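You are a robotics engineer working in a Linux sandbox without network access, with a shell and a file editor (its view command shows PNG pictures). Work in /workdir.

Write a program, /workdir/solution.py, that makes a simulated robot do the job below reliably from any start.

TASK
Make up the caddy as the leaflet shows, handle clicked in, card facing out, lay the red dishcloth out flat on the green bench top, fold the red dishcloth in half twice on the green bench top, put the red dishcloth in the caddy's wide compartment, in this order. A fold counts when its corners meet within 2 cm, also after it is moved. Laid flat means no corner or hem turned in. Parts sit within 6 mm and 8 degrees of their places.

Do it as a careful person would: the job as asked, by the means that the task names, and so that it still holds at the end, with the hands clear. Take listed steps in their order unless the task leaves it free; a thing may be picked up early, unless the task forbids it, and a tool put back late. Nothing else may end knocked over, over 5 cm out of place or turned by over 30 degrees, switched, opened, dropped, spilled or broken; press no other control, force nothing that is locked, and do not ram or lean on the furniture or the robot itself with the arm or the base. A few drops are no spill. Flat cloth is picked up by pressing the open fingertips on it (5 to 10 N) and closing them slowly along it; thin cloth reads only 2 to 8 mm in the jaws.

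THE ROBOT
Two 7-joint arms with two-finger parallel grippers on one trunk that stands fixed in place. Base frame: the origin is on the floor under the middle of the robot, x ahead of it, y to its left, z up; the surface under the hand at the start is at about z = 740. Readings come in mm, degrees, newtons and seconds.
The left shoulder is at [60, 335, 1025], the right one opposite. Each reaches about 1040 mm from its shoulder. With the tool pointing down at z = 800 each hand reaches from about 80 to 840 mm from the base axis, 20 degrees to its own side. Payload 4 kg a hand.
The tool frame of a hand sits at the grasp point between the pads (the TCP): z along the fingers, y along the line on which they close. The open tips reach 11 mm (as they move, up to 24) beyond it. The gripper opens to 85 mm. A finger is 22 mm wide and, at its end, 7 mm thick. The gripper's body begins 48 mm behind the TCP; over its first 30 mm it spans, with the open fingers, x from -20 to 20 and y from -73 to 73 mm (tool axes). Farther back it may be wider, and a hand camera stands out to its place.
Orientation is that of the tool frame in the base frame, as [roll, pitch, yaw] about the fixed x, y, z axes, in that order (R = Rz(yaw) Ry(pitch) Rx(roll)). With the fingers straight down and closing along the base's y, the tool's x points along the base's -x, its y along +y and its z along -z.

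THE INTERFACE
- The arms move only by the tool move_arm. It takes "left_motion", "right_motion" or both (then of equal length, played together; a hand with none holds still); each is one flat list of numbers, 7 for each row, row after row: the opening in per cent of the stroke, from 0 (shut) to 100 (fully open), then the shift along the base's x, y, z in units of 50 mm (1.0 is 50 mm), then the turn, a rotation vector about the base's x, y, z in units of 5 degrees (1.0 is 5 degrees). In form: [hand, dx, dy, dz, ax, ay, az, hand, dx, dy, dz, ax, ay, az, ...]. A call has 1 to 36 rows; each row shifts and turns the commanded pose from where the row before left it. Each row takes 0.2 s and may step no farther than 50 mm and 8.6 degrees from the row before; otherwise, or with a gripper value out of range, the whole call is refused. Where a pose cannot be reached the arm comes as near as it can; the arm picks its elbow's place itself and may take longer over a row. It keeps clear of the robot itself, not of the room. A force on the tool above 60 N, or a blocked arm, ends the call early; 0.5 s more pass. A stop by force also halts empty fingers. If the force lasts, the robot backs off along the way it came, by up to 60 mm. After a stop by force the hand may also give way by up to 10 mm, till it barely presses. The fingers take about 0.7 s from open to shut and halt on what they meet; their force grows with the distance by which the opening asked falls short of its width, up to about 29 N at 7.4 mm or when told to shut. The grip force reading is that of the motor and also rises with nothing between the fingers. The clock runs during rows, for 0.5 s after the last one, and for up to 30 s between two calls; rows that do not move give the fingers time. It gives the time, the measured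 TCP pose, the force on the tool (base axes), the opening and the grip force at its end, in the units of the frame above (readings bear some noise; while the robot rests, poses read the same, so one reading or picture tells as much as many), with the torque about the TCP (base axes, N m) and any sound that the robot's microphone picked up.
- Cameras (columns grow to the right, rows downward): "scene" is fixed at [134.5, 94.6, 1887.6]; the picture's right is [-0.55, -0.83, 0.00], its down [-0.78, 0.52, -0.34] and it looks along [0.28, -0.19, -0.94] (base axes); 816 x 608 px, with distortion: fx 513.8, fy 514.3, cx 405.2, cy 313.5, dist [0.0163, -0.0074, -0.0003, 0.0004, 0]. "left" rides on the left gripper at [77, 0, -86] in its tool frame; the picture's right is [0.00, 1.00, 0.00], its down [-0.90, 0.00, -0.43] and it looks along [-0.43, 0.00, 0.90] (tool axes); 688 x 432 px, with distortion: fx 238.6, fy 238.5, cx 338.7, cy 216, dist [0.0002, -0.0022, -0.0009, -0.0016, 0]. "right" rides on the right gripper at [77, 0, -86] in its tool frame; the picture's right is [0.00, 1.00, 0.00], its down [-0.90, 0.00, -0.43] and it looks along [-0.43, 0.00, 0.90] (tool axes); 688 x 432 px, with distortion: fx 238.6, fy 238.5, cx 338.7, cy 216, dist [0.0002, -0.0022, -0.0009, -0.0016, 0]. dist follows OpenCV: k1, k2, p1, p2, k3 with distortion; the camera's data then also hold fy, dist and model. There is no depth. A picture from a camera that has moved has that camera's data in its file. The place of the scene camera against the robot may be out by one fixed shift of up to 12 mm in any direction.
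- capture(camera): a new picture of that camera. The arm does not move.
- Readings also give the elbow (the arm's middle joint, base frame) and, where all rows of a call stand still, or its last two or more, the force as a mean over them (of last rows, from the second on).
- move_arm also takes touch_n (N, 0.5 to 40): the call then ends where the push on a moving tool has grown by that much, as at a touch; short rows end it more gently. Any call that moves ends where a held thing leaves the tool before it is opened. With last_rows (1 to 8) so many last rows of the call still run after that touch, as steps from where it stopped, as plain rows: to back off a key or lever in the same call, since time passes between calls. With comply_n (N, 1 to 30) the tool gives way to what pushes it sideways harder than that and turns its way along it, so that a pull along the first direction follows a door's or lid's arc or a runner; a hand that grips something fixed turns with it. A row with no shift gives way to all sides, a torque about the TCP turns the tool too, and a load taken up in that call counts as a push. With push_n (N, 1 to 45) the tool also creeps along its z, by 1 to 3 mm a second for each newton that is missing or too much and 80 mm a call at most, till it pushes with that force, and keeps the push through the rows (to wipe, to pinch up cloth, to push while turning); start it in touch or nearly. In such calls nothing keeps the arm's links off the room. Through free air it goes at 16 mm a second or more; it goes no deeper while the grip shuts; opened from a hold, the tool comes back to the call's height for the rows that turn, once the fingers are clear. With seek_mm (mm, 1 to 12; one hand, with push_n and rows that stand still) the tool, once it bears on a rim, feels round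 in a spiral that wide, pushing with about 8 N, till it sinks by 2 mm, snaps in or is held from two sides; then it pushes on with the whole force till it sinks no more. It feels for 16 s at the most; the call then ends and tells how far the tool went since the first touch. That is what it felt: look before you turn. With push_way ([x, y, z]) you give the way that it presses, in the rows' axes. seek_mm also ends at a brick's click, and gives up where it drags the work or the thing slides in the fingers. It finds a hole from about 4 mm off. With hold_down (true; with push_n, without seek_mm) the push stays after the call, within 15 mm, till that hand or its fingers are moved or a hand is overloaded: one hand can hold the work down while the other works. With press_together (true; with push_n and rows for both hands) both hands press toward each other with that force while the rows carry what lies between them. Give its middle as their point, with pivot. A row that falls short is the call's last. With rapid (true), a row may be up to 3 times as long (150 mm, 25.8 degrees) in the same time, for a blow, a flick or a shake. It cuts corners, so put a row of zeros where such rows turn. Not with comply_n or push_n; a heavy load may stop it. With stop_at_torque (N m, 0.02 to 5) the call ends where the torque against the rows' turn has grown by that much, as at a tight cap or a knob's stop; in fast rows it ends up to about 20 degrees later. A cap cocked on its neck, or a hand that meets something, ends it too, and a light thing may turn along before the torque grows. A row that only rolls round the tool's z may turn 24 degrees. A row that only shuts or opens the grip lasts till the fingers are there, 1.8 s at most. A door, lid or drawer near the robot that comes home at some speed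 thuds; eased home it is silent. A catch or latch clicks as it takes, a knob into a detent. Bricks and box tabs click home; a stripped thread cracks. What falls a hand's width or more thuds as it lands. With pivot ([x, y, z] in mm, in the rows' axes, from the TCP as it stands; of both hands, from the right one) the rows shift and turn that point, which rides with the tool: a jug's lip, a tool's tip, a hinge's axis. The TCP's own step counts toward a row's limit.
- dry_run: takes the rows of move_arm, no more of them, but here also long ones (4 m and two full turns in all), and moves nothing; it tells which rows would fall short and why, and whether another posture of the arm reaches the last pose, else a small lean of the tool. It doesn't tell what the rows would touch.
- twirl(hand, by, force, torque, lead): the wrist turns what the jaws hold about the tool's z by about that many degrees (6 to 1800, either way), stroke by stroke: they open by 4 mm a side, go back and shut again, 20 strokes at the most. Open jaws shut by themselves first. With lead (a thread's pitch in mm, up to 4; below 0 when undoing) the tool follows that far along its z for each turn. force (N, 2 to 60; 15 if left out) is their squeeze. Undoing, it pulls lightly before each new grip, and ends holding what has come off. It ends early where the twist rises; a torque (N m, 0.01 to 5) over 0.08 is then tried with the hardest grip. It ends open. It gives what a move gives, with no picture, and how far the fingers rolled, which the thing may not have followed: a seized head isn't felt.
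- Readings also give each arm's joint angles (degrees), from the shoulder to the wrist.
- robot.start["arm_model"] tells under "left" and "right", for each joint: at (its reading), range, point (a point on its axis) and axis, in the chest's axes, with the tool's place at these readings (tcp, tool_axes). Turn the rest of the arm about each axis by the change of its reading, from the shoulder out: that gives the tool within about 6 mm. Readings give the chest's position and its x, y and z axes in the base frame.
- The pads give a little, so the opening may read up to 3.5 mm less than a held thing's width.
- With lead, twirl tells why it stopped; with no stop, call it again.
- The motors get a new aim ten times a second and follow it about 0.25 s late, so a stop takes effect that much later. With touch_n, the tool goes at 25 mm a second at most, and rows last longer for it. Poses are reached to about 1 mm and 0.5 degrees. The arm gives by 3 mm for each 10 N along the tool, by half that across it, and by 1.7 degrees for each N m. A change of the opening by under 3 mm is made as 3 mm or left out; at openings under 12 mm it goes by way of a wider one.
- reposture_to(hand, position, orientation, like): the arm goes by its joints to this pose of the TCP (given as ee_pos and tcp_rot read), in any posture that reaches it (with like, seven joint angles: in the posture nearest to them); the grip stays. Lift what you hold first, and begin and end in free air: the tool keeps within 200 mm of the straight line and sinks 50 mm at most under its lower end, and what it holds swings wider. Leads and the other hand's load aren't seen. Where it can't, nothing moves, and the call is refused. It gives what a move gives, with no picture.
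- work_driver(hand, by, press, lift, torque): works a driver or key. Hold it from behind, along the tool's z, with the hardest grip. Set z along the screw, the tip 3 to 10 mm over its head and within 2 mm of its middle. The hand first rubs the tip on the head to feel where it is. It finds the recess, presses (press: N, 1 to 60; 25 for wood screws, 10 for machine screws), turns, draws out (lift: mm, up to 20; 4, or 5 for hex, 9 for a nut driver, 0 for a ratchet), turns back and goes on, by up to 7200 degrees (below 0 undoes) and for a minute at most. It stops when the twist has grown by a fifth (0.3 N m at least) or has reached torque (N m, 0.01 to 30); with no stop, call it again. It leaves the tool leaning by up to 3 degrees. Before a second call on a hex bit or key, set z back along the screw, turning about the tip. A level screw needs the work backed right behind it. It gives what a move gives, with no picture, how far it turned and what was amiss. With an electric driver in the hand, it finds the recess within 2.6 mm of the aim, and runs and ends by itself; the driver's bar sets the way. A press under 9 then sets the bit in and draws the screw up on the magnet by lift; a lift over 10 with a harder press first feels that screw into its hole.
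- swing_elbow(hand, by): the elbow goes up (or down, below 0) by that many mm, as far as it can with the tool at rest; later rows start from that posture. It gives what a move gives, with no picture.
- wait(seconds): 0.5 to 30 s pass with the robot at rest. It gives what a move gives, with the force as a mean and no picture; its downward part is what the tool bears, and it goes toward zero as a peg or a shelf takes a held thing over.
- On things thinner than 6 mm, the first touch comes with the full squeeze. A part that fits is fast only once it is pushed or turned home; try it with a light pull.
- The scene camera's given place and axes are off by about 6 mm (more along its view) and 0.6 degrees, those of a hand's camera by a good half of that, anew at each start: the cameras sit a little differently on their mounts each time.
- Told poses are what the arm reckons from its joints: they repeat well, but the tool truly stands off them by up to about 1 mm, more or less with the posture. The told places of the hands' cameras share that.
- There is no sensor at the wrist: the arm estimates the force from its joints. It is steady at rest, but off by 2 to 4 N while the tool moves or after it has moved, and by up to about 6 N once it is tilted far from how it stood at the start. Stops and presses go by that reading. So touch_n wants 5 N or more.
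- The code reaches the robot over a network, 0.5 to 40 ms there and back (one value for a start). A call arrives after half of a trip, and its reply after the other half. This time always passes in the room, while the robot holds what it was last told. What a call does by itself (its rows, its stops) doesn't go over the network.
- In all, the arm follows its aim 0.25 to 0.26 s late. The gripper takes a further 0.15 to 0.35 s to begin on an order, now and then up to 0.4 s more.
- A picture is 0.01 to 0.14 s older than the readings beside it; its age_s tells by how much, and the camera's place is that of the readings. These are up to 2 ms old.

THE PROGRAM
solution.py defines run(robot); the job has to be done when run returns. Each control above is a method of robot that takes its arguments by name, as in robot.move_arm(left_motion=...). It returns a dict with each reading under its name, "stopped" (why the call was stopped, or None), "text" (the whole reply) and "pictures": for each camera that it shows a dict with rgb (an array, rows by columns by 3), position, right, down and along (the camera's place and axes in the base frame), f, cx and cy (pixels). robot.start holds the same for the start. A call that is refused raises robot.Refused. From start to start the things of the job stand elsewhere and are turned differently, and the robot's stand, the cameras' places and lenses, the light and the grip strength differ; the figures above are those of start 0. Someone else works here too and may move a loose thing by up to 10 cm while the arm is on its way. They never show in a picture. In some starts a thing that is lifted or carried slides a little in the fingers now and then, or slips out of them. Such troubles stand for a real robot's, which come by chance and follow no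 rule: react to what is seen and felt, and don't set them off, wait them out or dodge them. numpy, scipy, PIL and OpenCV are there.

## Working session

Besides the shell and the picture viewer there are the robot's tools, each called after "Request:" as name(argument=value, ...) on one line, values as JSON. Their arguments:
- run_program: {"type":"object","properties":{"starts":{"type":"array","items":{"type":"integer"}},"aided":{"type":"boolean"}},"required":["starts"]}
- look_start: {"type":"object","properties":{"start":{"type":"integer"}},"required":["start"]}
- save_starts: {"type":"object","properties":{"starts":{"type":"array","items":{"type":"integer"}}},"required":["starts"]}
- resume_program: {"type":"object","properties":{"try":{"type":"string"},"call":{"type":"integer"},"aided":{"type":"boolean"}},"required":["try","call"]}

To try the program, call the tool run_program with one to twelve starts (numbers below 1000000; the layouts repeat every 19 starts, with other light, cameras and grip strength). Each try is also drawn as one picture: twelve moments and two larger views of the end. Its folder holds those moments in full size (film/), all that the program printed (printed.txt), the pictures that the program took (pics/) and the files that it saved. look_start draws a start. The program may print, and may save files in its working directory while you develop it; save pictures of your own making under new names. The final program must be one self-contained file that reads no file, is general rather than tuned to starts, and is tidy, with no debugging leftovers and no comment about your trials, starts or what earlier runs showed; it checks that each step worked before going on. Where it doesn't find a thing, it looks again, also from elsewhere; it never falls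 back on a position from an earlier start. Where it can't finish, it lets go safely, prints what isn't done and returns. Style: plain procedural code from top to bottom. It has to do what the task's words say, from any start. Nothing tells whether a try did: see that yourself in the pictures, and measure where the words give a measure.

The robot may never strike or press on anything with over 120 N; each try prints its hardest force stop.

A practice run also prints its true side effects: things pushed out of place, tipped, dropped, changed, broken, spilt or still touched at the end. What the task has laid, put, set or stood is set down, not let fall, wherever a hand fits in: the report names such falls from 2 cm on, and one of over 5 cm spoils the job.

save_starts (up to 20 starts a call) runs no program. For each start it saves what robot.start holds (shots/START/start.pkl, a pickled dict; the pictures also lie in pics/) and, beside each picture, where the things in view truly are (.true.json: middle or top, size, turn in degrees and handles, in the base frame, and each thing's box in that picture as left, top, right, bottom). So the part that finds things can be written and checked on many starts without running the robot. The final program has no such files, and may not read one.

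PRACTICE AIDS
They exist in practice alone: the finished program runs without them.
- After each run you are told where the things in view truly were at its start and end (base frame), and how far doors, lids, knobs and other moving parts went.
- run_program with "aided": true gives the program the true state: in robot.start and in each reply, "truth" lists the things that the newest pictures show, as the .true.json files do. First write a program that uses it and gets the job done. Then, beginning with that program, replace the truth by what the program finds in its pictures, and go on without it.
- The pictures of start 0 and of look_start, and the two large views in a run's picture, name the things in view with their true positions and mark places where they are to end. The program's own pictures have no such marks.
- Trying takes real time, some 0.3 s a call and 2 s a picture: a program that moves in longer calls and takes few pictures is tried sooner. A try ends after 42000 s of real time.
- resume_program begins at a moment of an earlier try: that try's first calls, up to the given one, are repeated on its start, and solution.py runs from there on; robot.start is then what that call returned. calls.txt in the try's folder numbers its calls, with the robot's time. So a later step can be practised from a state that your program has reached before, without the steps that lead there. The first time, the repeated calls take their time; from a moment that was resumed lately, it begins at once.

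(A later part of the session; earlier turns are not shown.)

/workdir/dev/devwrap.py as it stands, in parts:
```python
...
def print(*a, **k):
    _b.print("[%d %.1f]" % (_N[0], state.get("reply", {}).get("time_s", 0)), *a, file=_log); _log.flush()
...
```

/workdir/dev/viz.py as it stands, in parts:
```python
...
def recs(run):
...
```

```bash
cd /workdir; python dev/f2.py 042 fold_first; echo; python dev/f2.py 042
```

```text
31 282 l w 2.4/3.1 2.4/2.4 2.4/2.4 2.4/2.4 dist [277. 279.  13.  14.] moved [-1. -2. -3. -1.] hang [156. 155. 156. 152.] laid x [ 1. -1. -2.  1.] y [-146. -148.  148.  146.] z0 [2. 2. 1. 1.]
33 310 r w 2.8/2.4 2.8/2.4 2.8/2.4 2.8/2.4 dist [ 18.  16. 275. 274.] moved [-2. -2. -2. -2.] hang [158. 158. 152. 154.] laid x [ 1. -1. -1.  1.] y [-150. -146.  150.  146.] z0 [1. 4. 1. 1.]
33 439 r w 2.8/2.8 2.8/2.8 2.8/2.8 2.8/2.8 dist [282.  10.  15. 274.] moved [-2. -1. -2. -3.] hang [158. 158. 160. 156.] laid x [ 1.  1. -2. -1.] y [ 149. -144. -150.  146.] z0 [4. 1. 1. 5.]
34 241 l w 2.9/2.9 2.9/2.9 2.9/2.9 2.9/2.9 dist [ 14. 274. 280.  14.] moved [-4. -4. -2. -2.] hang [157. 157. 159. 153.] laid x [ 1.  2. -2. -1.] y [ 150. -146. -151.  146.] z0 [1. 8. 1. 1.]
35 252 l w 2.3/2.9 2.3/2.9 2.3/2.9 2.3/2.9 dist [279.  12.  16. 277.] moved [ 3. -9. -6.  2.] hang [158. 144. 152. 153.] laid x [-7. 10. -0. -2.] y [-149.  147.  148. -147.] z0 [1. 2. 1. 1.]
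36 257 r w 3.5/2.3 2.7/2.3 2.3/2.3 2.3/2.3 dist [278.  12.  18. 271.] moved [-4.  0. -2. -3.] hang [151. 159. 158. 157.] laid x [ 4. -2. -2. -0.] y [ 149. -144. -149.  144.] z0 [3. 2. 1. 1.]
37 242 r w 2.8/2.8 2.8/2.8 2.8/2.8 2.8/2.4 dist [ 17.  15. 279. 277.] moved [-2. -3. -1.  1.] hang [158. 156. 158. 156.] laid x [ 0. -1. -2.  2.] y [-150. -146.  150.  146.] z0 [1. 1. 1. 1.]
38 271 l w 2.8/2.4 2.8/2.4 2.8/2.4 2.8/2.4 dist [ 14. 270. 270.  18.] moved [ 1. -9. -6. -1.] hang [158. 142. 152. 156.] laid x [-4. 10. -2. -4.] y [ 148. -148. -147.  148.] z0 [1. 6. 1. 1.]
39 272 l w 3.6/2.4 2.4/2.4 2.4/2.4 2.4/2.4 dist [283. 281.  12.  11.] moved [-1. -1. -2. -1.] hang [159. 155. 157. 154.] laid x [-0.  0. -2.  2.] y [-149. -147.  149.  147.] z0 [2. 1. 1. 1.]
40 276 l w 2.7/2.7 2.7/2.7 2.7/2.7 2.7/2.7 dist [278. 276.  18.   9.] moved [-2.  0. -2. -1.] hang [155. 155. 156. 157.] laid x [ 3. -1. -1. -0.] y [-146. -145.  149.  143.] z0 [4. 4. 1. 4.]
41 249 l w 2.3/2.3 2.3/2.3 2.3/2.3 2.3/2.3 dist [ 14. 278. 278.   4.] moved [-3. -2.  0. -3.] hang [154. 157. 157. 148.] laid x [ 3. -1. -2.  0.] y [ 150. -146. -148.  144.] z0 [ 3.  2.  1. 18.]
42 234 r w 2.7/2.7 2.7/2.7 2.7/2.7 2.7/2.7 dist [ 20.  17. 275. 277.] moved [-2. -4. -2.  1.] hang [158. 155. 155. 154.] laid x [-1. -1.  0.  2.] y [-151. -146.  149.  147.] z0 [2. 3. 1. 1.]

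31 297 r w 5.1/6.5 4.8/5.1 4.8/5.1 4.4/5.1 dist [145. 148. 148. 147.] moved [29. 30. 34. 35.] hang [137. 145. 149. 140.] laid x [ 5.  1. -6. -1.] y [ 0. -2.  1.  1.] z0 [8. 6. 1. 3.]
33 325 r w 4.0/3.6 4.0/3.6 4.0/3.6 4.0/3.6 dist [147. 144. 152. 150.] moved [41. 36. 28. 32.] hang [139. 156. 159. 144.] laid x [11. -8. -9.  5.] y [-8.  5.  5. -1.] z0 [5. 1. 7. 8.]
33 454 r w 4.0/4.0 4.0/4.0 3.6/4.0 3.6/4.0 dist [148. 146. 151. 144.] moved [45. 29. 29. 33.] hang [137. 141. 154. 139.] laid x [  2.   4. -10.   4.] y [-6.  4.  8. -4.] z0 [8. 4. 3. 1.]
34 256 r w 8.4/4.0 4.0/4.0 4.0/4.0 4.0/4.0 dist [148. 149. 153. 143.] moved [37. 35. 29. 29.] hang [138. 137. 157. 140.] laid x [  2.   5. -11.   3.] y [-5.  2.  4. -2.] z0 [ 2. 10.  2.  2.]
35 267 r w 8.3/4.4 4.4/4.4 4.4/4.4 4.4/4.4 dist [148. 148. 149. 145.] moved [34. 27. 28. 33.] hang [142. 143. 140. 138.] laid x [ 2. -2. -3.  2.] y [-2.  2. -4.  2.] z0 [1. 1. 2. 3.]
36 272 r w 3.9/5.5 3.9/4.7 3.9/4.7 3.5/4.7 dist [147. 146. 152. 143.] moved [27. 37. 29. 25.] hang [143. 141. 161. 143.] laid x [  4.   5. -12.   3.] y [-4.  2.  8. -6.] z0 [4. 3. 1. 3.]
37 257 r w 3.5/3.8 3.5/3.5 3.5/3.5 3.5/3.5 dist [150. 146. 151. 145.] moved [29. 30. 25. 31.] hang [140. 143. 143. 131.] laid x [ 3.  1. -6.  2.] y [-2.  6. -3. -1.] z0 [2. 1. 1. 3.]
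38 286 r w 4.0/4.0 4.0/4.0 4.0/4.0 3.6/4.0 dist [150. 146. 145. 150.] moved [43. 34. 33. 40.] hang [135. 134. 141. 146.] laid x [-1.  4.  1. -4.] y [-2.  3. -5.  5.] z0 [4. 8. 4. 1.]
39 287 r w 3.6/6.5 3.6/6.0 3.6/4.8 3.6/4.8 dist [147. 145. 151. 149.] moved [28. 26. 32. 32.] hang [137. 146. 162. 134.] laid x [ 11.   3. -16.   1.] y [-9. -3. 10.  1.] z0 [3. 1. 1. 3.]
40 291 r w 4.9/4.9 4.9/4.3 4.3/4.1 4.3/4.1 dist [146. 145. 150. 143.] moved [33. 34. 31. 31.] hang [138. 145. 147. 133.] laid x [ 4. -0. -9.  6.] y [ 0.  0.  2. -2.] z0 [6. 1. 4. 7.]
41 264 r w 4.3/3.5 4.3/3.5 3.9/3.5 3.9/3.5 dist [147. 149. 151. 142.] moved [27. 40. 30. 26.] hang [137. 130. 141. 136.] laid x [-6. 12. -2. -5.] y [ 2. -6. -4.  6.] z0 [11.  4.  1.  6.]
42 249 r w 5.1/4.1 4.4/4.1 4.4/4.1 4.4/4.1 dist [149. 144. 151. 149.] moved [30. 30. 33. 34.] hang [140. 143. 144. 141.] laid x [ 2.  2. -2. -2.] y [-4.  1.  0.  3.] z0 [3. 1. 1. 3.]
```

```bash
cd /workdir; grep -H -E "SLIPPED" runs/*/log.txt | cut -c1-220; echo; for s in 47 51 49; do echo == $s; grep -n -E -B6 -A6 "STOP.*the hel" runs/043_start$s/log.txt | cut -c1-200 | head -40; done
```

```text
runs/023_start16/log.txt:[49 102.4] SLIPPED (array([-579. ,   86.2,   84. ]), 0, [746.0, 796.0])
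runs/023_start5/log.txt:[104 190.3] SLIPPED (array([-547. ,  -31.8,    9. ]), 0, [746.0, 846.0])
runs/024_start12/log.txt:[108 222.6] SLIPPED
runs/024_start12/log.txt:[133 275.3] SLIPPED
runs/038_start28/log.txt:[158 290.6] SLIPPED [317.8  60.8 959.1 217.   -6.1  -1.4] (array([-206.9,  341.8,   54. ]), 130, [480.0, 548.0])
runs/038_start30/log.txt:[130 250.0] SLIPPED [ 261.  -219.3  869.2   89.7    0.     0.4] (array([  49. , -109.2,   -1. ]), 1, [752.0, 807.0])
runs/042_start31/log.txt:[138 247.1] SLIPPED [267.4 535.1 845.7  96.2  -0.    0.1] (array([-635. , -102.2,    6. ]), 0, [746.0, 801.0])
runs/042_start37/log.txt:[120 219.3] SLIPPED [356.5 465.  914.   88.9  -0.3  -0.2] (array([-752. ,  -18.2,   -1. ]), 0, [746.0, 875.0])
runs/043_start47/log.txt:[140 245.2] SLIPPED [348.9   0.  948.6  88.2  -3.4   0. ] (array([-278. ,  -45.8,   -6. ]), 90, [740.0, 741.0])
runs/043_start49/log.txt:[52 104.8] SLIPPED [464.7 443.7 942.2 175.6  15.2  -1.3] (array([-616. ,   85.2,   85. ]), 0, [746.0, 796.0])
runs/043_start51/log.txt:[83 147.4] SLIPPED [526.8 407.5 909.2 272.7   0.1   0.1] (array([-673. ,  156.2,   93. ]), 0, [746.0, 876.0])
runs/043_start51/log.txt:[197 350.1] SLIPPED [363.2 157.2 943.8 215.   -5.9   0. ] (array([-116. ,  444.8,  128. ]), 90, [740.0, 760.0])

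== 47
46-[126 222.2] seat bottle [-0.4 -0.9  0.4 -0.1  0.4  0.1] [-1.2  0.5  1.4] (array([-114. ,  -61.8,    0. ]), 0, [744.0, 873.0])
47-[129 225.2] home bottle lean 0 (array([-115. ,  -61.8,    0. ]), 0, [744.0, 873.0])
48-[129 225.2] ===== card
49-[131 228.7] spot caddy [ 368.7 -206.7  -90.1] 1.00 [ 1.   0.3 -0.1]
50-[133 233.4] spot card [289.5 425.7 -95.3] 1.00 [-0.5  0.7 -0.3]
51-[136 238.8] grip card 0.7 [ 0.5  0.9 -0.1  0.1  0.3 -0. ]
52:[139 241.2] STOP stopped in row 12 (left hand): the held thing left the tool; the commanded pose is now the measured one
53-[140 245.2] SLIPPED [348.9   0.  948.6  88.2  -3.4   0. ] (array([-278. ,  -45.8,   -6. ]), 90, [740.0, 741.0])
54-[143 249.9] spot caddy [ 368.8 -206.4  -90.1] 1.00 [ 1.   0.6 -0.1]
55-[145 253.6] spot card [259.1 -44.5 -93.9] 0.25 [ -62.9 -115.5    2.1]
56-[147 255.3] spot card [235.7  57.  -89.7] 0.75 [-86.3 -14.    6.3]
57-[149 257.9] spot card [216.9  88.7 -89.9] 1.00 [-105.1   17.7    6.1]
58-[151 259.3] spot card [209.4 109.2 -89.8] 0.75 [-112.6   38.2    6.2]
== 51
21-[72 127.5] home insert lean 15 (array([-108. ,    0.2,   -1. ]), 0, [744.0, 794.0])
22-[74 129.0] spot insert [ 369.7 -156.   -90.6] 1.00 [-0.3  0.   0.4]
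23-[74 129.0] ===== handle
24-[76 132.7] spot caddy [ 368.8 -263.4  -90.2] 1.00 [-0.9  0.6 -0.2]
25-[78 137.1] spot handle [526.5 407.4   2.6] 0.79 [ 1.5 -0.6 -0.4]
26-[81 144.9] grip handle 6.1 [-0.1 -0.8 -0.2  0.1 -0.1  0.1]
27:[82 144.9] STOP stopped in row 3 (left hand): the held thing left the tool; the commanded pose is now the measured one
28-[83 147.4] SLIPPED [526.8 407.5 909.2 272.7   0.1   0.1] (array([-673. ,  156.2,   93. ]), 0, [746.0, 876.0])
29-[86 153.2] spot caddy [ 368.8 -263.3  -90.1] 1.00 [-1.   0.7 -0.1]
30-[88 157.5] spot handle [526.6 408.6   2.7] 0.79 [ 1.6 -0.4 -0.3]
31-[91 164.9] grip handle 5.8 [-0.3  0.2  0.5 -0.1  0.1  0.1]
32-[95 171.0] unmoved 56 57
33-[98 177.5] seat handle [ 0.4  0.1  2.3  0.3 -0.1  0.2] [1.6 2.2 3.1] (array([-58. ,  -0.8,   0. ]), 0, [745.0, 876.0])
--
66-[183 322.2] spot caddy [ 369.6 -265.3   -0.2] 1.00 [-1.4 -0.5 -0.2]
67-[185 325.9] heap [421. -85.] [630. 127.]
68-[186 328.9] ===== pad
69-[188 333.6] spot caddy [ 368.9 -264.7   -0.2] 1.00 [-2.1  0.  -0.2]
70-[190 338.4] spot pad [296.2 335.  -87.4] 1.00 [ 0.2 -1.  -0.4]
71-[193 344.1] grip pad 62.1 [ 0.4 -0.   0.9 -0.   0.2 -0.1]
72:[196 347.1] STOP stopped in row 6 (left hand): the held thing left the tool; the commanded pose is now the measured one
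73-[197 350.1] SLIPPED [363.2 157.2 943.8 215.   -5.9   0. ] (array([-116. ,  444.8,  128. ]), 90, [740.0, 760.0])
74-[200 355.7] spot caddy [ 368.8 -264.2   -0.3] 1.00 [-2.2  0.5 -0.3]
75-[202 359.0] spot pad [357.2 146.7 -61. ] 0.00 [102.2 -33.3 171. ]
76-[204 360.9] spot pad [488.7  13.6  18.7] 0.50 [ 233.7 -166.4 -109.3]
77-[206 363.5] spot pad [375.2 161.7 -61. ] 0.00 [120.2 -18.3 171. ]
78-[208 367.4] spot pad [ 511.    64.7 -123.5] 0.38 [ 256.  -115.3  108.5]
== 49
9-[31 68.2] heap [367.  10.] [574. 196.]
10-[42 87.2] calibrate left [ 369.3 -170.2  -90.3] 0.97 [ 0.2 -1.7  1.6 -0.4  0.1 -0.2] [ 0.5 -0.2 -0.3]
11-[42 87.2] ===== insert
12-[44 90.4] spot caddy [ 369.  -170.   -90.2] 1.00 [ 0.3  0.  -0.2]
13-[46 94.7] spot insert [442.1 445.   -4.2] 1.00 [ 0.1  0.  -0.2]
14-[49 101.1] grip insert 50.0 [-0.4 -1.   0.2  0.1  0.3  0.3]
15:[51 102.2] STOP stopped in row 3 (left hand): the held thing left the tool; the commanded pose is now the measured one
16-[52 104.8] SLIPPED [464.7 443.7 942.2 175.6  15.2  -1.3] (array([-616. ,   85.2,   85. ]), 0, [746.0, 796.0])
17-[55 110.8] spot caddy [ 369.3 -170.   -90.2] 0.94 [ 0.5 -0.  -0.2]
18-[57 115.6] spot insert [454.6 446.2  -5.2] 1.00 [ 0.6  0.2 -0.2]
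19-[60 123.0] grip insert 50.0 [-0.5 -0.   0.1  0.  -0.2 -0.2]
20-[64 129.5] unmoved 64 64
21-[67 136.0] seat insert [ 0.7 -1.2  0.1  0.5 -0.1  0.1] [0.9 0.8 0.7] (array([-108. ,    1.2,    0. ]), 0, [744.0, 794.0])
```

```bash
cd /workdir; cat dev/calls.py; cat dev/viz.py; tail -22 runs/043_start53/log.txt | cut -c1-220; tail -12 runs/043_start45/log.txt | cut -c1-260
```

```text
import sys; sys.path.insert(0,'/workdir')
from dev.viz import *
a,b=int(sys.argv[2]),int(sys.argv[3]); t=0
for r in recs(sys.argv[1]):
    if a<=r['n']<=b:
        if r['call']=='dry_run': print(r['n'],'dry',r['text'][:150]); continue
        if r['call']=='capture': print(r['n'],'cap',r['kw']['camera'],r['who'][1:3]); continue
        hs=[h for h in('left','right') if h+'_motion' in r['kw'] or r['kw'].get('hand')==h]
        print(r['n'],'%.1f'%(r['time_s']-t),[w for w in r['who'] if w not in('play','move_both','move','run','dev_main','<module>','_run_code','_run_module_code','run_path')][:2],{k:v for k,v in r['kw'].items() if 'motion' not in k},*['%s n%d %s w%.1f F%s j%s'%(h[0],len(r['kw'].get(h+'_motion',[]))//7,r[h+'_ee_pos'],r[h+'_width'],r[h+'_wrist_force'],[round(x) for x in r[h+'_joint angles']] if len(sys.argv)>4 else '') for h in hs],(r['stopped'] or '')[:50], *[l for l in r['text'].split('\n') if ':' not in l[:30] and not l.startswith('stopped') and 'allow' not in l])
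    t=r.get('time_s',t)
import cv2, numpy as np, pickle, glob
def load(f): return pickle.load(open(f,'rb'))['pic']
def bgr(p): return np.ascontiguousarray(p['rgb'][:,:,::-1])
def sheet(ims, cols, out='pics/a.png', s=1.0):
    ims=[cv2.resize(i,None,fx=s,fy=s,interpolation=cv2.INTER_AREA if s<1 else cv2.INTER_CUBIC) if s!=1 else i for i in ims]
    H=max(i.shape[0] for i in ims); W=max(i.shape[1] for i in ims)
    rows=(len(ims)+cols-1)//cols
    o=np.zeros((rows*H,cols*W,3),np.uint8)
    for k,i in enumerate(ims): o[k//cols*H:k//cols*H+i.shape[0],k%cols*W:k%cols*W+i.shape[1]]=i
    cv2.imwrite(out,o)
def project(p, P):
    d = np.asarray(P, float) - p['position']
    z = d @ p['along']; x = d @ p['right'] / z; y = d @ p['down'] / z
    k1, k2, p1, p2, k3 = p['dist']; r2 = x*x + y*y; g = 1 + k1*r2 + k2*r2*r2
    return np.stack([p['cx'] + p['f']*(x*g + 2*p1*x*y + p2*(r2 + 2*x*x)), p['cy'] + p['fy']*(y*g + p1*(r2 + 2*y*y) + 2*p2*x*y)], -1)
def ortho(p, c, half, z=741, res=1.0, yaw=0):
    """x up, y left"""
    t = np.arange(half, -half, -res); X, Y = np.meshgrid(t, t, indexing='ij')
    a = np.radians(yaw); X, Y = X*np.cos(a) - Y*np.sin(a), X*np.sin(a) + Y*np.cos(a)
    uv = project(p, np.stack([X + c[0], Y + c[1], np.full_like(X, z)], -1)).astype(np.float32)
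    return cv2.remap(bgr(p), uv[..., 0], uv[..., 1], cv2.INTER_CUBIC)
def recs(run):
    o = []
    with open(run + '/rec.pkl', 'rb') as f:
        while True:
            try: r = pickle.load(f)
            except EOFError: break
            if 'pic' in r: r['file'] = run + '/p%03d.png' % r['n']
            o.append(r)
    return o
def pic(r):
    p = dict(r['pic']); p['rgb'] = np.ascontiguousarray(cv2.imread(r['file'])[:, :, ::-1]); p['position']=np.array(p['position'],float); p['free rows']=245; p['axes']=np.stack([p[k] for k in ('right','down','along')],1); return p
def shots(run): return [r for r in recs(run) if 'pic' in r]
def tr(r, name): return next((t for t in r.get('truth', []) if t['name'] == name), None)
def label(im, s): cv2.putText(im, s, (4, 18), 0, .6, (0, 0, 0), 3); cv2.putText(im, s, (4, 18), 0, .6, (0, 255, 255), 1); return im
def lib():
    g = {}; exec(''.join(open(f).read() for f in sorted(glob.glob('/workdir/src/*.py'))), g)
    import types; m = types.ModuleType('m'); m.__dict__.update(g); return m
def planar(p, O, A, B, ra, rb, res=0.25, grid=10):
    """image on the plane O + a A + b B; a to the right, b up"""
    a = np.arange(ra[0], ra[1], res); b = np.arange(rb[1], rb[0], -res); X, Y = np.meshgrid(a, b)
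    uv = project(p, np.asarray(O) + X[..., None]*np.asarray(A) + Y[..., None]*np.asarray(B)).astype(np.float32)
    im = cv2.remap(bgr(p), uv[..., 0], uv[..., 1], cv2.INTER_CUBIC)
    if grid:
        for v in range(int(np.ceil(ra[0]/grid))*grid, int(ra[1]), grid):
            x = int((v-ra[0])/res); cv2.line(im, (x, 0), (x, 6), (0, 0, 255), 1)
            if v % (2*grid) == 0: cv2.putText(im, str(v), (x-10, 18), 0, .38, (0, 0, 255), 1)
            for w in range(int(np.ceil(rb[0]/grid))*grid, int(rb[1]), grid):
                y = int((rb[1]-w)/res); im[min(y, im.shape[0]-1), min(x, im.shape[1]-1)] = (0, 0, 255); 
                cv2.circle(im, (x, y), 1, (0, 0, 255), -1) if v % (2*grid) == 0 and w % (2*grid) == 0 else None
        for w in range(int(np.ceil(rb[0]/grid))*grid, int(rb[1]), grid):
            y = int((rb[1]-w)/res); cv2.line(im, (0, y), (6, y), (0, 0, 255), 1)
            if w % (2*grid) == 0: cv2.putText(im, str(w), (8, y+4), 0, .38, (0, 0, 255), 1)
    return im
def axes2(yaw):
    a = np.radians(yaw); return np.array([np.cos(a), np.sin(a), 0]), np.array([-np.sin(a), np.cos(a), 0])
[380 765.8] hangs [(array([193.1,  56.5, 924. , 269.9,  -0.4,  -4.9]), 3.1), (array([193.7, -56.3, 924.7,  90.2,  -0. ,   5.1]), 4.4)]
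[380 765.8]       cloth 195,-79,77 212,-69,36 209,-81,46 203,-67,55 d [45, 15, 17, 26, 34, 21] open 0.08
[381 770.7] laid [(array([ 361.5, -208.3,  778.8,  270.4,    0.1,   -5.2]), 3.1), (array([ 361.4, -320.4,  779. ,   89.8,   -0.2,    4.7]), 4.8)]
[381 770.7]       cloth 276,-343,10 244,-335,5 252,-343,7 260,-335,9 d [33, 11, 11, 17, 24, 16] open 0.22
[386 781.9]    see: area 0.29 whole [] open 0.27
[386 781.9] juts [np.float64(25.166666666666664), np.float64(5.166666666666664)]
[386 781.9] FOLDED [160.2 159.4] 1.15 jut 25.7
[386 781.9]       cloth 269,-338,10 244,-335,5 252,-343,7 260,-335,9 d [25, 11, 11, 9, 17, 16] open 0.27
[386 781.9] juts [np.float64(25.166666666666664), np.float64(5.166666666666664)]
[386 781.9] SETBACK the dishcloth's corners do not meet
[393 795.0]    see: area 0.29 whole [] open 0.27
[398 804.1] pinch [('right', array([ 323.8, -265.5,  771. ,  180.1,   -0.7,    0.3]), 0.0)]
[398 804.1]       cloth 267,-329,12 244,-334,5 252,-342,7 260,-333,9 d [24, 11, 12, 8, 20, 16] open 0.26
[399 805.0]    lifted [0.0]
[403 812.1] pinch [('right', array([ 323.8, -263.3,  771.3,  179.9,   -0.6,   -0.2]), 2.1)]
[403 812.1]       cloth 268,-322,11 243,-336,5 251,-344,7 260,-336,9 d [29, 11, 12, 16, 28, 17] open 0.26
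[404 813.0]    lifted [2.1]
[415 836.7] spot caddy [ 383.8 -263.5 -179.5] 0.93 [-2.2  0.2  0.5]
[418 848.0] caddy grip 72.0 [ 0.8  0.3 -1.4 -0.   0.1  0.2]
[420 859.2] SETBACK the right arm did not get where it was sent
[428 876.3] Stopped, as the dishcloth does not stay folded. Not done: putting it in the caddy.
[428 876.3] PARTS {'insert': (array([-201.5, -101.3,  -66. ]), 134, [726.0, 849.0]), 'handle': (array([-58.5, -51.3,   0. ]), 88, [782.0, 969.0]), 'brush': (array([-210.5, -171.3,  -56. ]), 91, [732.0, 791.0]), 'tub': (a
[401 817.6] FOLDED [146.6 306.4] 0.97 jut 7.8
[401 817.6]       cloth 350,164,8 351,157,3 335,-138,1 337,-125,3 d [8, 295, 13, 289, 302, 282] open 0.47
[401 817.6] juts [np.float64(3.1666666666666643), np.float64(7.166666666666664)]
[407 831.0] pinch [('left', array([459.4,  18.6, 766.7, 176.4, -10.9,  -1.9]), 3.1), ('right', array([362.1,   5.5, 767.7, 174.9,  10.9,   0.8]), 4.3)]
[407 831.0]       cloth 335,124,8 335,120,2 326,-103,1 324,-83,1 d [7, 223, 20, 207, 227, 203] open 0.36
[408 831.9]    lifted [3.1, 4.1]
[411 838.0] hangs [(array([184.4,  76.8, 897.5, 267.1,   2.7, -11.1]), 3.1), (array([196. , -18.8, 897.7, 266.6,  -2.7,  11.8]), 4.1)]
[411 838.0]       cloth 175,-42,20 185,-32,8 189,-41,13 193,-38,41 d [18, 11, 28, 27, 15, 34] open 0.11
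[412 841.5] SETBACK the left arm did not get where it was sent
[413 841.5] STOP stopped in row 7 (right hand): the arm was blocked (hand on the other arm); the commanded pose is now the meas
[417 858.4] Stopped, as the left arm did not get where it was sent. Not done: folding it twice; putting it in the caddy.
[417 858.4] PARTS {'insert': (array([-107. ,    0.7,    0. ]), 0, [744.0, 794.0]), 'handle': (array([-58. ,   0.7,   0. ]), 0, [744.0, 874.0]), 'brush': (array([-112. ,   64.8,    0. ]), 0, [744.0, 832.0]), 'tub': (array([-115. ,   -0.3,    1. ]), 0, [744.0, 8
```

```bash
cd /workdir; python dev/calls.py runs/043_start53 415 428 j | cut -c1-330; echo; python dev/calls.py runs/043_start45 402 417 j | cut -c1-420
```

```text
415 cap right ['look', 'locate']
416 7.1 ['travel', 'go_to'] {} r n29 [335.2, -385.7, 812.0] w85.3 F[-0.3, 1.2, 0.9] j[-9, 23, 3, 135, -4, 22, 107] 
417 2.3 ['slide_caddy', 'bring_caddy'] {'touch_n': 10} r n2 [335.3, -384.8, 768.4] w85.3 F[0.2, 0.7, 2.6] j[-11, 31, 1, 137, -5, 12, 107] 
418 1.9 ['grip', 'slide_caddy'] {} r n1 [335.6, -384.7, 768.6] w72.0 F[1.1, 1.8, 0.7] j[-11, 31, 2, 137, -5, 12, 107] 
419 6.9 ['slide_caddy', 'bring_caddy'] {} r n20 [282.2, -367.0, 769.9] w72.0 F[-0.8, -0.4, -1.1] j[-57, 70, -86, 145, 82, 72, -26]  right hand out of reach, approached as far as the arm can: row 8 (row 8: joint 4 at its end (1 is at the shoulder); short by 6.0 mm and 2.0 degrees)
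420 4.3 ['slide_caddy', 'bring_caddy'] {} r n19 [453.8, -366.9, 768.7] w72.0 F[0.1, 0.2, -2.1] j[-48, 67, -75, 114, 74, 67, -90] 
421 1.5 ['travel', 'withdraw'] {} l n5 [420.5, 624.7, 999.8] w60.5 F[-0.4, -0.4, -1.1] j[-28, 24, 16, 86, -6, 72, 16] 
422 2.1 ['ready_arm', 'withdraw'] {'hand': 'left', 'position': [510.0, 335.0, 1020.0], 'orientation': [180.0, 0.0, -1.2722218725854067e-14], 'like': [0, 22, 0, 86, 0, 72, 0]} l n0 [510.3, 334.4, 1019.7] w60.1 F[-1.4, 0.1, -2.5] j[0, 21, 1, 86, 0, 73, 1] 
423 1.8 ['travel', 'withdraw'] {} r n6 [453.6, -456.9, 951.9] w72.0 F[0.2, 1.7, -2.7] j[-65, 56, -94, 99, 55, 87, -65] 
424 5.0 ['ready_arm', 'withdraw'] {'hand': 'right', 'position': [510.0, -335.0, 1020.0], 'orientation': [180.0, 0.0, -1.2722218725854067e-14], 'like': [0, 22, 0, 86, 0, 72, 0]} r n0 [510.4, -334.8, 1020.1] w72.0 F[-0.3, -0.2, -4.7] j[-1, 21, -1, 86, 1, 73, 0] 
425 1.6 ['travel', 'withdraw'] {} l n5 [510.5, 424.4, 1020.0] w60.1 F[0.2, -0.5, -1.0] j[-10, 22, 3, 84, -2, 74, 13] 
426 2.1 ['ready_arm', 'withdraw'] {'hand': 'left', 'position': [510.0, 335.0, 1020.0], 'orientation': [180.0, 0.0, -1.2722218725854067e-14], 'like': [0, 22, 0, 86, 0, 72, 0]} l n0 [509.9, 335.3, 1020.1] w60.1 F[-0.3, 0.9, -3.0] j[0, 20, 1, 86, 0, 73, 1] 
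427 1.5 ['travel', 'withdraw'] {} r n5 [509.9, -424.9, 1019.3] w72.0 F[-1.3, 0.9, -2.9] j[-11, 22, 1, 84, 0, 74, 12] 
428 1.5 ['ready_arm', 'withdraw'] {'hand': 'right', 'position': [510.0, -335.0, 1020.0], 'orientation': [180.0, 0.0, -1.2722218725854067e-14], 'like': [0, 22, 0, 86, 0, 72, 0]} r n0 [509.6, -334.7, 1020.5] w72.0 F[-0.2, -0.3, -4.6] j[-2, 21, -1, 86, 0, 74, 0] 

402 dry every row is in reach
403 dry every row is in reach
404 5.0 ['pinch', 'fold'] {} l n18 [459.0, 17.4, 786.5] w79.9 F[1.0, 18.7, 0.3] j[14, 55, -35, 82, 23, 59, -49] r n18 [359.9, 4.5, 785.5] w79.9 F[-0.1, -18.1, 0.0] j[31, 42, -34, 112, 56, 37, -109] 
405 1.7 ['pinch', 'fold'] {'touch_n': 10} l n6 [459.6, 18.2, 767.3] w79.9 F[-0.2, 1.6, -0.1] j[15, 56, -34, 83, 24, 57, -49] r n6 [360.2, 4.6, 767.4] w80.4 F[-0.8, -0.8, -0.8] j[31, 44, -32, 113, 59, 35, -112] stopped in row 6 (left hand): the force on the too
406 1.1 ['pinch', 'fold'] {'push_n': 6} l n3 [458.6, 18.6, 761.4] w79.9 F[1.4, 2.4, 0.2] j[15, 57, -34, 83, 24, 57, -50] r n3 [362.0, 3.6, 759.8] w79.9 F[-1.9, -1.7, 2.0] j[32, 45, -31, 113, 60, 35, -112] 
407 5.6 ['slide_fingers', 'pinch'] {'push_n': 6} l n22 [459.4, 18.6, 766.7] w3.1 F[-0.8, 2.4, 6.8] j[15, 56, -34, 83, 24, 56, -49] r n22 [362.1, 5.5, 767.7] w4.3 F[0.3, -1.8, 7.8] j[32, 44, -32, 112, 59, 35, -111] 
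408 0.9 ['pinch', 'fold'] {} l n2 [458.4, 19.3, 786.1] w3.1 F[-1.9, 1.1, -0.6] j[15, 54, -34, 82, 23, 59, -49] r n2 [361.5, 4.4, 786.9] w4.1 F[0.7, -0.9, -0.1] j[31, 42, -34, 112, 56, 38, -108] 
409 cap right ['fold', 'fold_second']
410 4.1 ['carry', 'fold'] {} l n18 [391.7, 46.1, 897.2] w3.1 F[-16.0, -1.0, 0.0] j[24, 24, -15, 110, -2, 39, -124] r n18 [407.7, -50.0, 898.3] w4.1 F[16.0, 1.4, -0.5] j[-12, 51, -78, 103, 49, 62, 8] 
411 2.0 ['carry', 'fold'] {} l n7 [184.4, 76.8, 897.5] w3.1 F[-36.2, -3.4, -2.6] j[37, 4, -24, 137, -2, 28, -146] r n7 [196.0, -18.8, 897.7] w4.1 F[36.6, 2.8, 3.1] j[2, 36, -81, 126, 46, 45, -24] 
412 3.5 ['carry', 'fold'] {} l n15 [437.2, 66.5, 786.0] w3.1 F[-50.4, 4.7, 17.3] j[12, 68, -20, 61, -7, 90, -112] r n15 [449.5, -32.3, 764.3] w4.3 F[50.1, -7.0, -14.5] j[-2, 91, -76, 55, 37, 95, 37] 
413 2.4 ['put_cloth_down', 'fold_and_stow_cloth'] {} l n7 [453.3, 36.8, 799.2] w3.1 F[-0.4, 0.5, 0.2] j[15, 69, -20, 55, -8, 93, -114] r n7 [467.4, -60.6, 776.9] w4.1 F[0.7, -0.3, -1.8] j[-6, 88, -76, 57, 38, 96, 38] stopped in row 7 (right hand): the arm was blocked
414 2.0 ['travel', 'withdraw'] {} l n5 [452.5, 127.8, 949.7] w60.5 F[0.2, 1.4, 0.0] j[6, 54, -21, 59, -7, 106, -112] 
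415 6.4 ['ready_arm', 'withdraw'] {'hand': 'left', 'position': [510.0, 335.0, 1020.0], 'orientation': [180.0, 0.0, -1.2722218725854067e-14], 'like': [0, 22, 0, 86, 0, 72, 0]} l n0 [510.1, 334.5, 1020.0] w60.5 F[-0.3, 0.2, -1.4] j[-1, 21, -1, 86, 0, 74, 1] 
416 1.7 ['travel', 'withdraw'] {} r n6 [466.7, -152.0, 950.8] w60.0 F[0.6, -2.1, -0.7] j[-16, 74, -82, 59, 28, 109, 35] 
417 4.4 ['ready_arm', 'withdraw'] {'hand': 'right', 'position': [510.0, -335.0, 1020.0], 'orientation': [180.0, 0.0, -1.2722218725854067e-14], 'like': [0, 22, 0, 86, 0, 72, 0]} r n0 [509.7, -335.2, 1019.4] w60.0 F[1.0, -2.5, 0.1] j[-1, 21, 0, 86, 0, 73, 1] 
```

View /workdir/runs/043_start53/film.png

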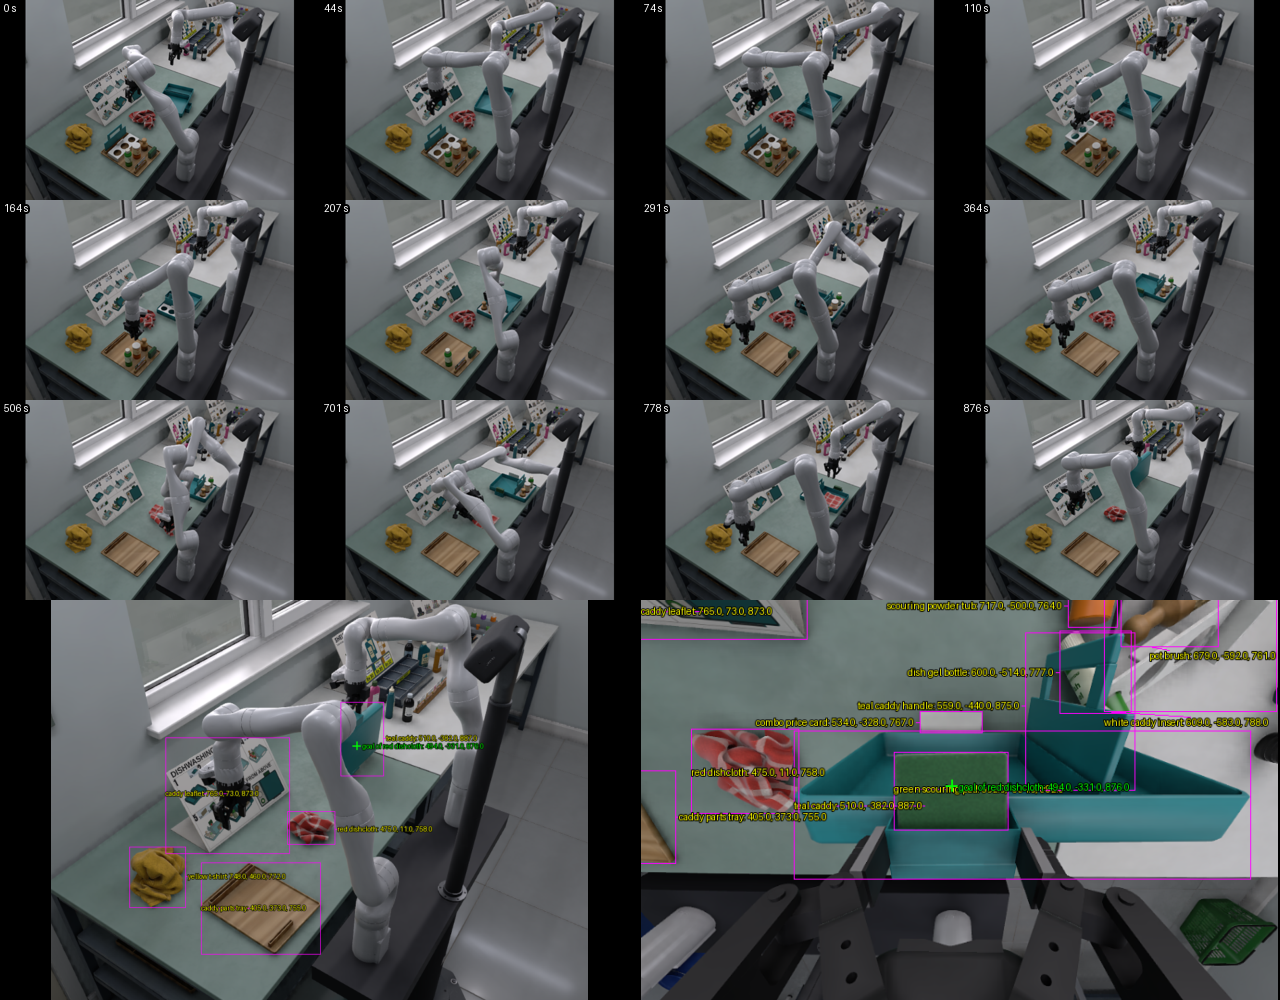

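```bash
cd /workdir
cat > dev/f3.py <<'E'
"""fold-2 rows vs outcome"""
import sys,glob; sys.path.insert(0,'/workdir')
from dev.viz import *
np.set_printoptions(precision=0,suppress=True,linewidth=200)
oc=lambda r: np.array(tr(r,'red dishcloth')['own_corners'])
for run in sys.argv[1:]:
  for d in sorted(glob.glob('/workdir/runs/%s_start*'%run)):
    R=recs(d); top=None
    for k,r in enumerate(R):
        if r['call']!='move_arm' or 'slide_fingers' not in r['who'] or 'pinch' not in r['who']: continue
        if 'fold_first' in r['who']: top=np.argsort(oc(R[k-3])[:,0])[:2]
        if 'fold_second' in r['who']:
            c=[q for q in R[k:k+9] if 'carry' in q['who'] and q['call']=='move_arm']
            if len(c)<3: continue
            p=R[k-1]; near='left' if p['left_ee_pos'][0]<p['right_ee_pos'][0] else 'right'; far='left' if near=='right' else 'right'
            a,b,h,l=oc(R[k-3]),oc(r),oc(c[1]),oc(c[2])
            n,f=np.array(p[near+'_ee_pos'][:2]),np.array(p[far+'_ee_pos'][:2]); u=(f-n)/np.linalg.norm(f-n); v=np.array([-u[1],u[0]])
            s=(a[:,:2]-n)@v; t=(a[:,:2]-n)@u
            order=sorted(range(4),key=lambda i:(i not in top, s[i]))
            z=np.clip(a[:,2]-741-2*np.isin(range(4),top),0,14); curl=14.5-np.sqrt(14.5**2-z**2)
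            sp=max(np.linalg.norm(l[i]-l[j]) for i in range(4) for j in range(4))
            print(run,d[-2:],near[0],'TR TL LR LL: dist',(abs(s))[order],'z',(a[:,2]-741)[order],'along',t[order],'moved',(abs(s)-abs((b[:,:2]-n)@v))[order],'hang',(c[1][near+'_ee_pos'][2]-h[:,2])[order],'w %.1f %.1f'%(r[near+'_width'],c[1][near+'_width']),'x',(l[:,0]-l[:,0].mean())[order],'y',(l[:,1]-l[:,1].mean())[order],'%.0f'%sp)
E
python dev/f3.py 042 043; python dev/f2.py 042 stow | cut -c1-60;  python dev/f2.py 043 stow | cut -c1-60
```

```text
042 31 r TR TL LR LL: dist [146. 146. 149. 147.] z [7. 2. 5. 0.] along [-20. -20. -22. -22.] moved [29. 35. 30. 34.] hang [137. 140. 145. 149.] w 6.5 5.1 x [ 5. -1.  1. -6.] y [ 0.  1. -2.  1.] 11
042 33 r TR TL LR LL: dist [148. 149. 145. 151.] z [4. 7. 0. 6.] along [-18. -15. -20. -17.] moved [41. 32. 36. 28.] hang [139. 144. 156. 159.] w 3.6 3.6 x [11.  5. -8. -9.] y [-8. -1.  5.  5.] 26
042 33 r TR TL LR LL: dist [147. 147. 152. 143.] z [3. 7. 2. 0.] along [-12. -20. -16. -23.] moved [29. 45. 29. 33.] hang [141. 137. 154. 139.] w 4.0 4.0 x [  4.   2. -10.   4.] y [ 4. -6.  8. -4.] 20
042 34 r TR TL LR LL: dist [150. 147. 154. 142.] z [9. 1. 1. 1.] along [-13. -20. -17. -22.] moved [35. 37. 29. 29.] hang [137. 138. 157. 140.] w 4.0 4.0 x [  5.   2. -11.   3.] y [ 2. -5.  4. -2.] 17
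042 35 r TR TL LR LL: dist [146. 148. 149. 147.] z [2. 1. 0. 0.] along [-15. -22. -21. -11.] moved [33. 28. 34. 27.] hang [138. 140. 142. 143.] w 4.4 4.4 x [ 2. -3.  2. -2.] y [ 2. -4. -2.  2.] 9
042 36 r TR TL LR LL: dist [146. 147. 152. 143.] z [2. 3. 0. 2.] along [-19. -19. -21. -23.] moved [37. 27. 29. 25.] hang [141. 143. 161. 143.] w 5.5 4.7 x [  5.   4. -12.   3.] y [ 2. -4.  8. -6.] 21
042 37 r TR TL LR LL: dist [149. 146. 145. 152.] z [1. 2. 0. 0.] along [-24. -17. -25. -22.] moved [29. 31. 30. 25.] hang [140. 131. 143. 143.] w 3.8 3.5 x [ 3.  2.  1. -6.] y [-2. -1.  6. -3.] 12
042 38 r TR TL LR LL: dist [147. 149. 146. 149.] z [7. 3. 3. 0.] along [ -2. -19. -15. -18.] moved [34. 43. 33. 40.] hang [134. 135. 141. 146.] w 4.0 4.0 x [ 4. -1.  1. -4.] y [ 3. -2. -5.  5.] 11
042 39 r TR TL LR LL: dist [146. 150. 144. 152.] z [2. 2. 0. 0.] along [-25. -18. -25. -20.] moved [28. 32. 26. 32.] hang [137. 134. 146. 162.] w 6.5 4.8 x [ 11.   1.   3. -16.] y [-9.  1. -3. 10.] 33
042 40 r TR TL LR LL: dist [147. 142. 146. 149.] z [5. 6. 0. 3.] along [-18. -21. -21. -22.] moved [33. 31. 34. 31.] hang [138. 133. 145. 147.] w 4.9 4.1 x [ 4.  6. -0. -9.] y [ 0. -2.  0.  2.] 16
042 41 r TR TL LR LL: dist [150. 146. 152. 141.] z [ 3. 10.  0.  5.] along [-19. -20. -21. -22.] moved [40. 27. 30. 26.] hang [130. 137. 141. 136.] w 3.5 3.5 x [12. -6. -2. -5.] y [-6.  2. -4.  6.] 22
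042 42 r TR TL LR LL: dist [149. 149. 144. 151.] z [2. 2. 0. 0.] along [-22. -20. -22. -21.] moved [30. 34. 30. 33.] hang [140. 141. 143. 144.] w 4.1 4.1 x [ 2. -2.  2. -2.] y [-4.  3.  1.  0.] 9
043 43 r TR TL LR LL: dist [148. 145. 154. 143.] z [12.  3.  1.  0.] along [-12. -21. -16. -24.] moved [36. 36. 36. 35.] hang [139. 128. 151. 140.] w 11.2 10.9 x [-0.  8. -8.  0.] y [ 2. -8.  5.  1.] 23
043 44 r TR TL LR LL: dist [163. 132. 152. 145.] z [1. 3. 0. 0.] along [  8. -36. -14. -19.] moved [46. 30. 51. 28.] hang [140. 123. 126. 142.] w 4.8 4.8 x [ -6.   8.   8. -10.] y [ 24. -19.  -3.  -3.] 45
043 45 r TR TL LR LL: dist [151. 147. 146. 150.] z [2. 2. 0. 0.] along [-21. -19. -22. -24.] moved [48. 34. 38. 31.] hang [113. 135. 141. 148.] w 4.8 4.3 x [ 23.   4.  -8. -18.] y [-6. -7. 19. -7.] 41
043 45 r TR TL LR LL: dist [123. 160. 136. 153.] z [2. 7. 0. 2.] along [-44.  13. -48.  13.] moved [43. 37. 36. 34.] hang [117. 138. 145. 150.] w 4.3 4.1 x [ 20.  -4.  -4. -11.] y [ 23. -16.   2. -10.] 46
043 48 r TR TL LR LL: dist [149. 147. 144. 153.] z [2. 2. 0. 0.] along [-27. -19. -28. -21.] moved [50. 39. 49. 38.] hang [125. 129. 126. 137.] w 4.0 4.0 x [  6.  -1.   5. -10.] y [-6.  4. -3.  4.] 19
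043 48 r TR TL LR LL: dist [148. 147. 165. 130.] z [0. 0. 0. 0.] along [-15. -23.  16. -24.] moved [32. 32. 31. 33.] hang [139. 142. 161. 123.] w 5.0 4.7 x [  4.  -0. -18.  14.] y [-10.  -5.  23.  -8.] 45
043 49 r TR TL LR LL: dist [142. 143. 154. 141.] z [2. 8. 0. 0.] along [ -8. -24. -11. -24.] moved [43. 24. 41. 23.] hang [128. 141. 145. 146.] w 6.8 4.8 x [ 8. -0. -2. -4.] y [  7. -10.   8.  -6.] 20
043 49 r TR TL LR LL: dist [143. 145. 156. 139.] z [2. 7. 0. 0.] along [-12. -18. -13. -20.] moved [45. 27. 40. 24.] hang [122. 140. 146. 144.] w 3.6 3.6 x [12. -1. -5. -5.] y [-2. -1.  3.  1.] 18
043 50 r TR TL LR LL: dist [148. 147. 154. 144.] z [1. 2. 0. 2.] along [-17. -21. -14. -22.] moved [30. 41. 28. 39.] hang [140. 127. 160. 131.] w 5.2 5.2 x [ -2.  12. -20.  10.] y [  6. -12.  16. -10.] 41
043 50 r TR TL LR LL: dist [149. 144. 157. 139.] z [2. 0. 0. 1.] along [ -8. -23.  -6. -25.] moved [31. 37. 30. 37.] hang [141. 128. 161. 131.] w 7.2 5.6 x [ -0.  10. -18.   8.] y [ 8. -8.  6. -6.] 31
043 53 r TR TL LR LL: dist [142. 149. 149. 147.] z [2. 2. 0. 0.] along [-22. -20. -22. -23.] moved [37. 27. 37. 26.] hang [131. 140. 145. 143.] w 7.1 4.4 x [ 6. -2. -2. -2.] y [-2.  3. -2.  2.] 11
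043 54 r TR TL LR LL: dist [150. 144. 132. 149.] z [8. 5. 8. 0.] along [-14. -18. -10. -20.] moved [45. 43. 44. 37.] hang [130. 130. 122. 146.] w 4.7 4.7 x [  3.   1.  10. -14.] y [-8.  2.  2.  6.] 26
043 54 r TR TL LR LL: dist [148. 143. 145. 151.] z [2. 2. 0. 0.] along [-23. -14. -24. -17.] moved [43. 32. 39. 32.] hang [128. 137. 139. 147.] w 4.7 4.3 x [10. -4.  1. -8.] y [-14.  12.  -6.   8.] 30
31 329 r w 8.8/8.5 7.5/8.2 7.5/8.2 7.5/8.2 dist [13. 15. 13.
33 486 r w 6.4/11.6 4.0/11.6 4.0/11.6 4.4/11.6 dist [18. 10.
34 288 r w 4.0/10.8 3.6/10.3 3.6/10.3 3.6/10.3 dist [20. 15.
35 299 l w 9.6/7.5 8.8/7.5 8.8/7.3 8.8/6.8 dist [131. 128. 1
37 289 r w 5.6/8.4 3.5/8.4 3.5/8.4 3.5/8.0 dist [12.  4. 13.
38 318 l w 7.6/12.8 7.6/12.0 7.6/12.0 7.6/11.6 dist [132. 12
39 319 r w 4.1/10.3 4.1/10.1 4.1/10.1 4.1/10.1 dist [20. 13.
40 323 r w 7.6/10.5 7.6/10.5 7.6/10.5 7.6/10.5 dist [12. 11.
41 296 l w 7.0/5.1 7.0/5.1 7.0/4.7 7.0/4.7 dist [131. 139. 1
42 281 r w 6.5/10.9 6.5/9.9 6.5/9.9 6.5/9.9 dist [22. 18. 18
49 430 r w 6.8/6.8 6.8/5.2 6.8/4.8 6.8/4.0 dist [1. 1. 4. 2.
53 374 l w 3.1/10.5 3.1/4.4 3.1/4.4 3.1/4.8 dist [127. 132. 
```

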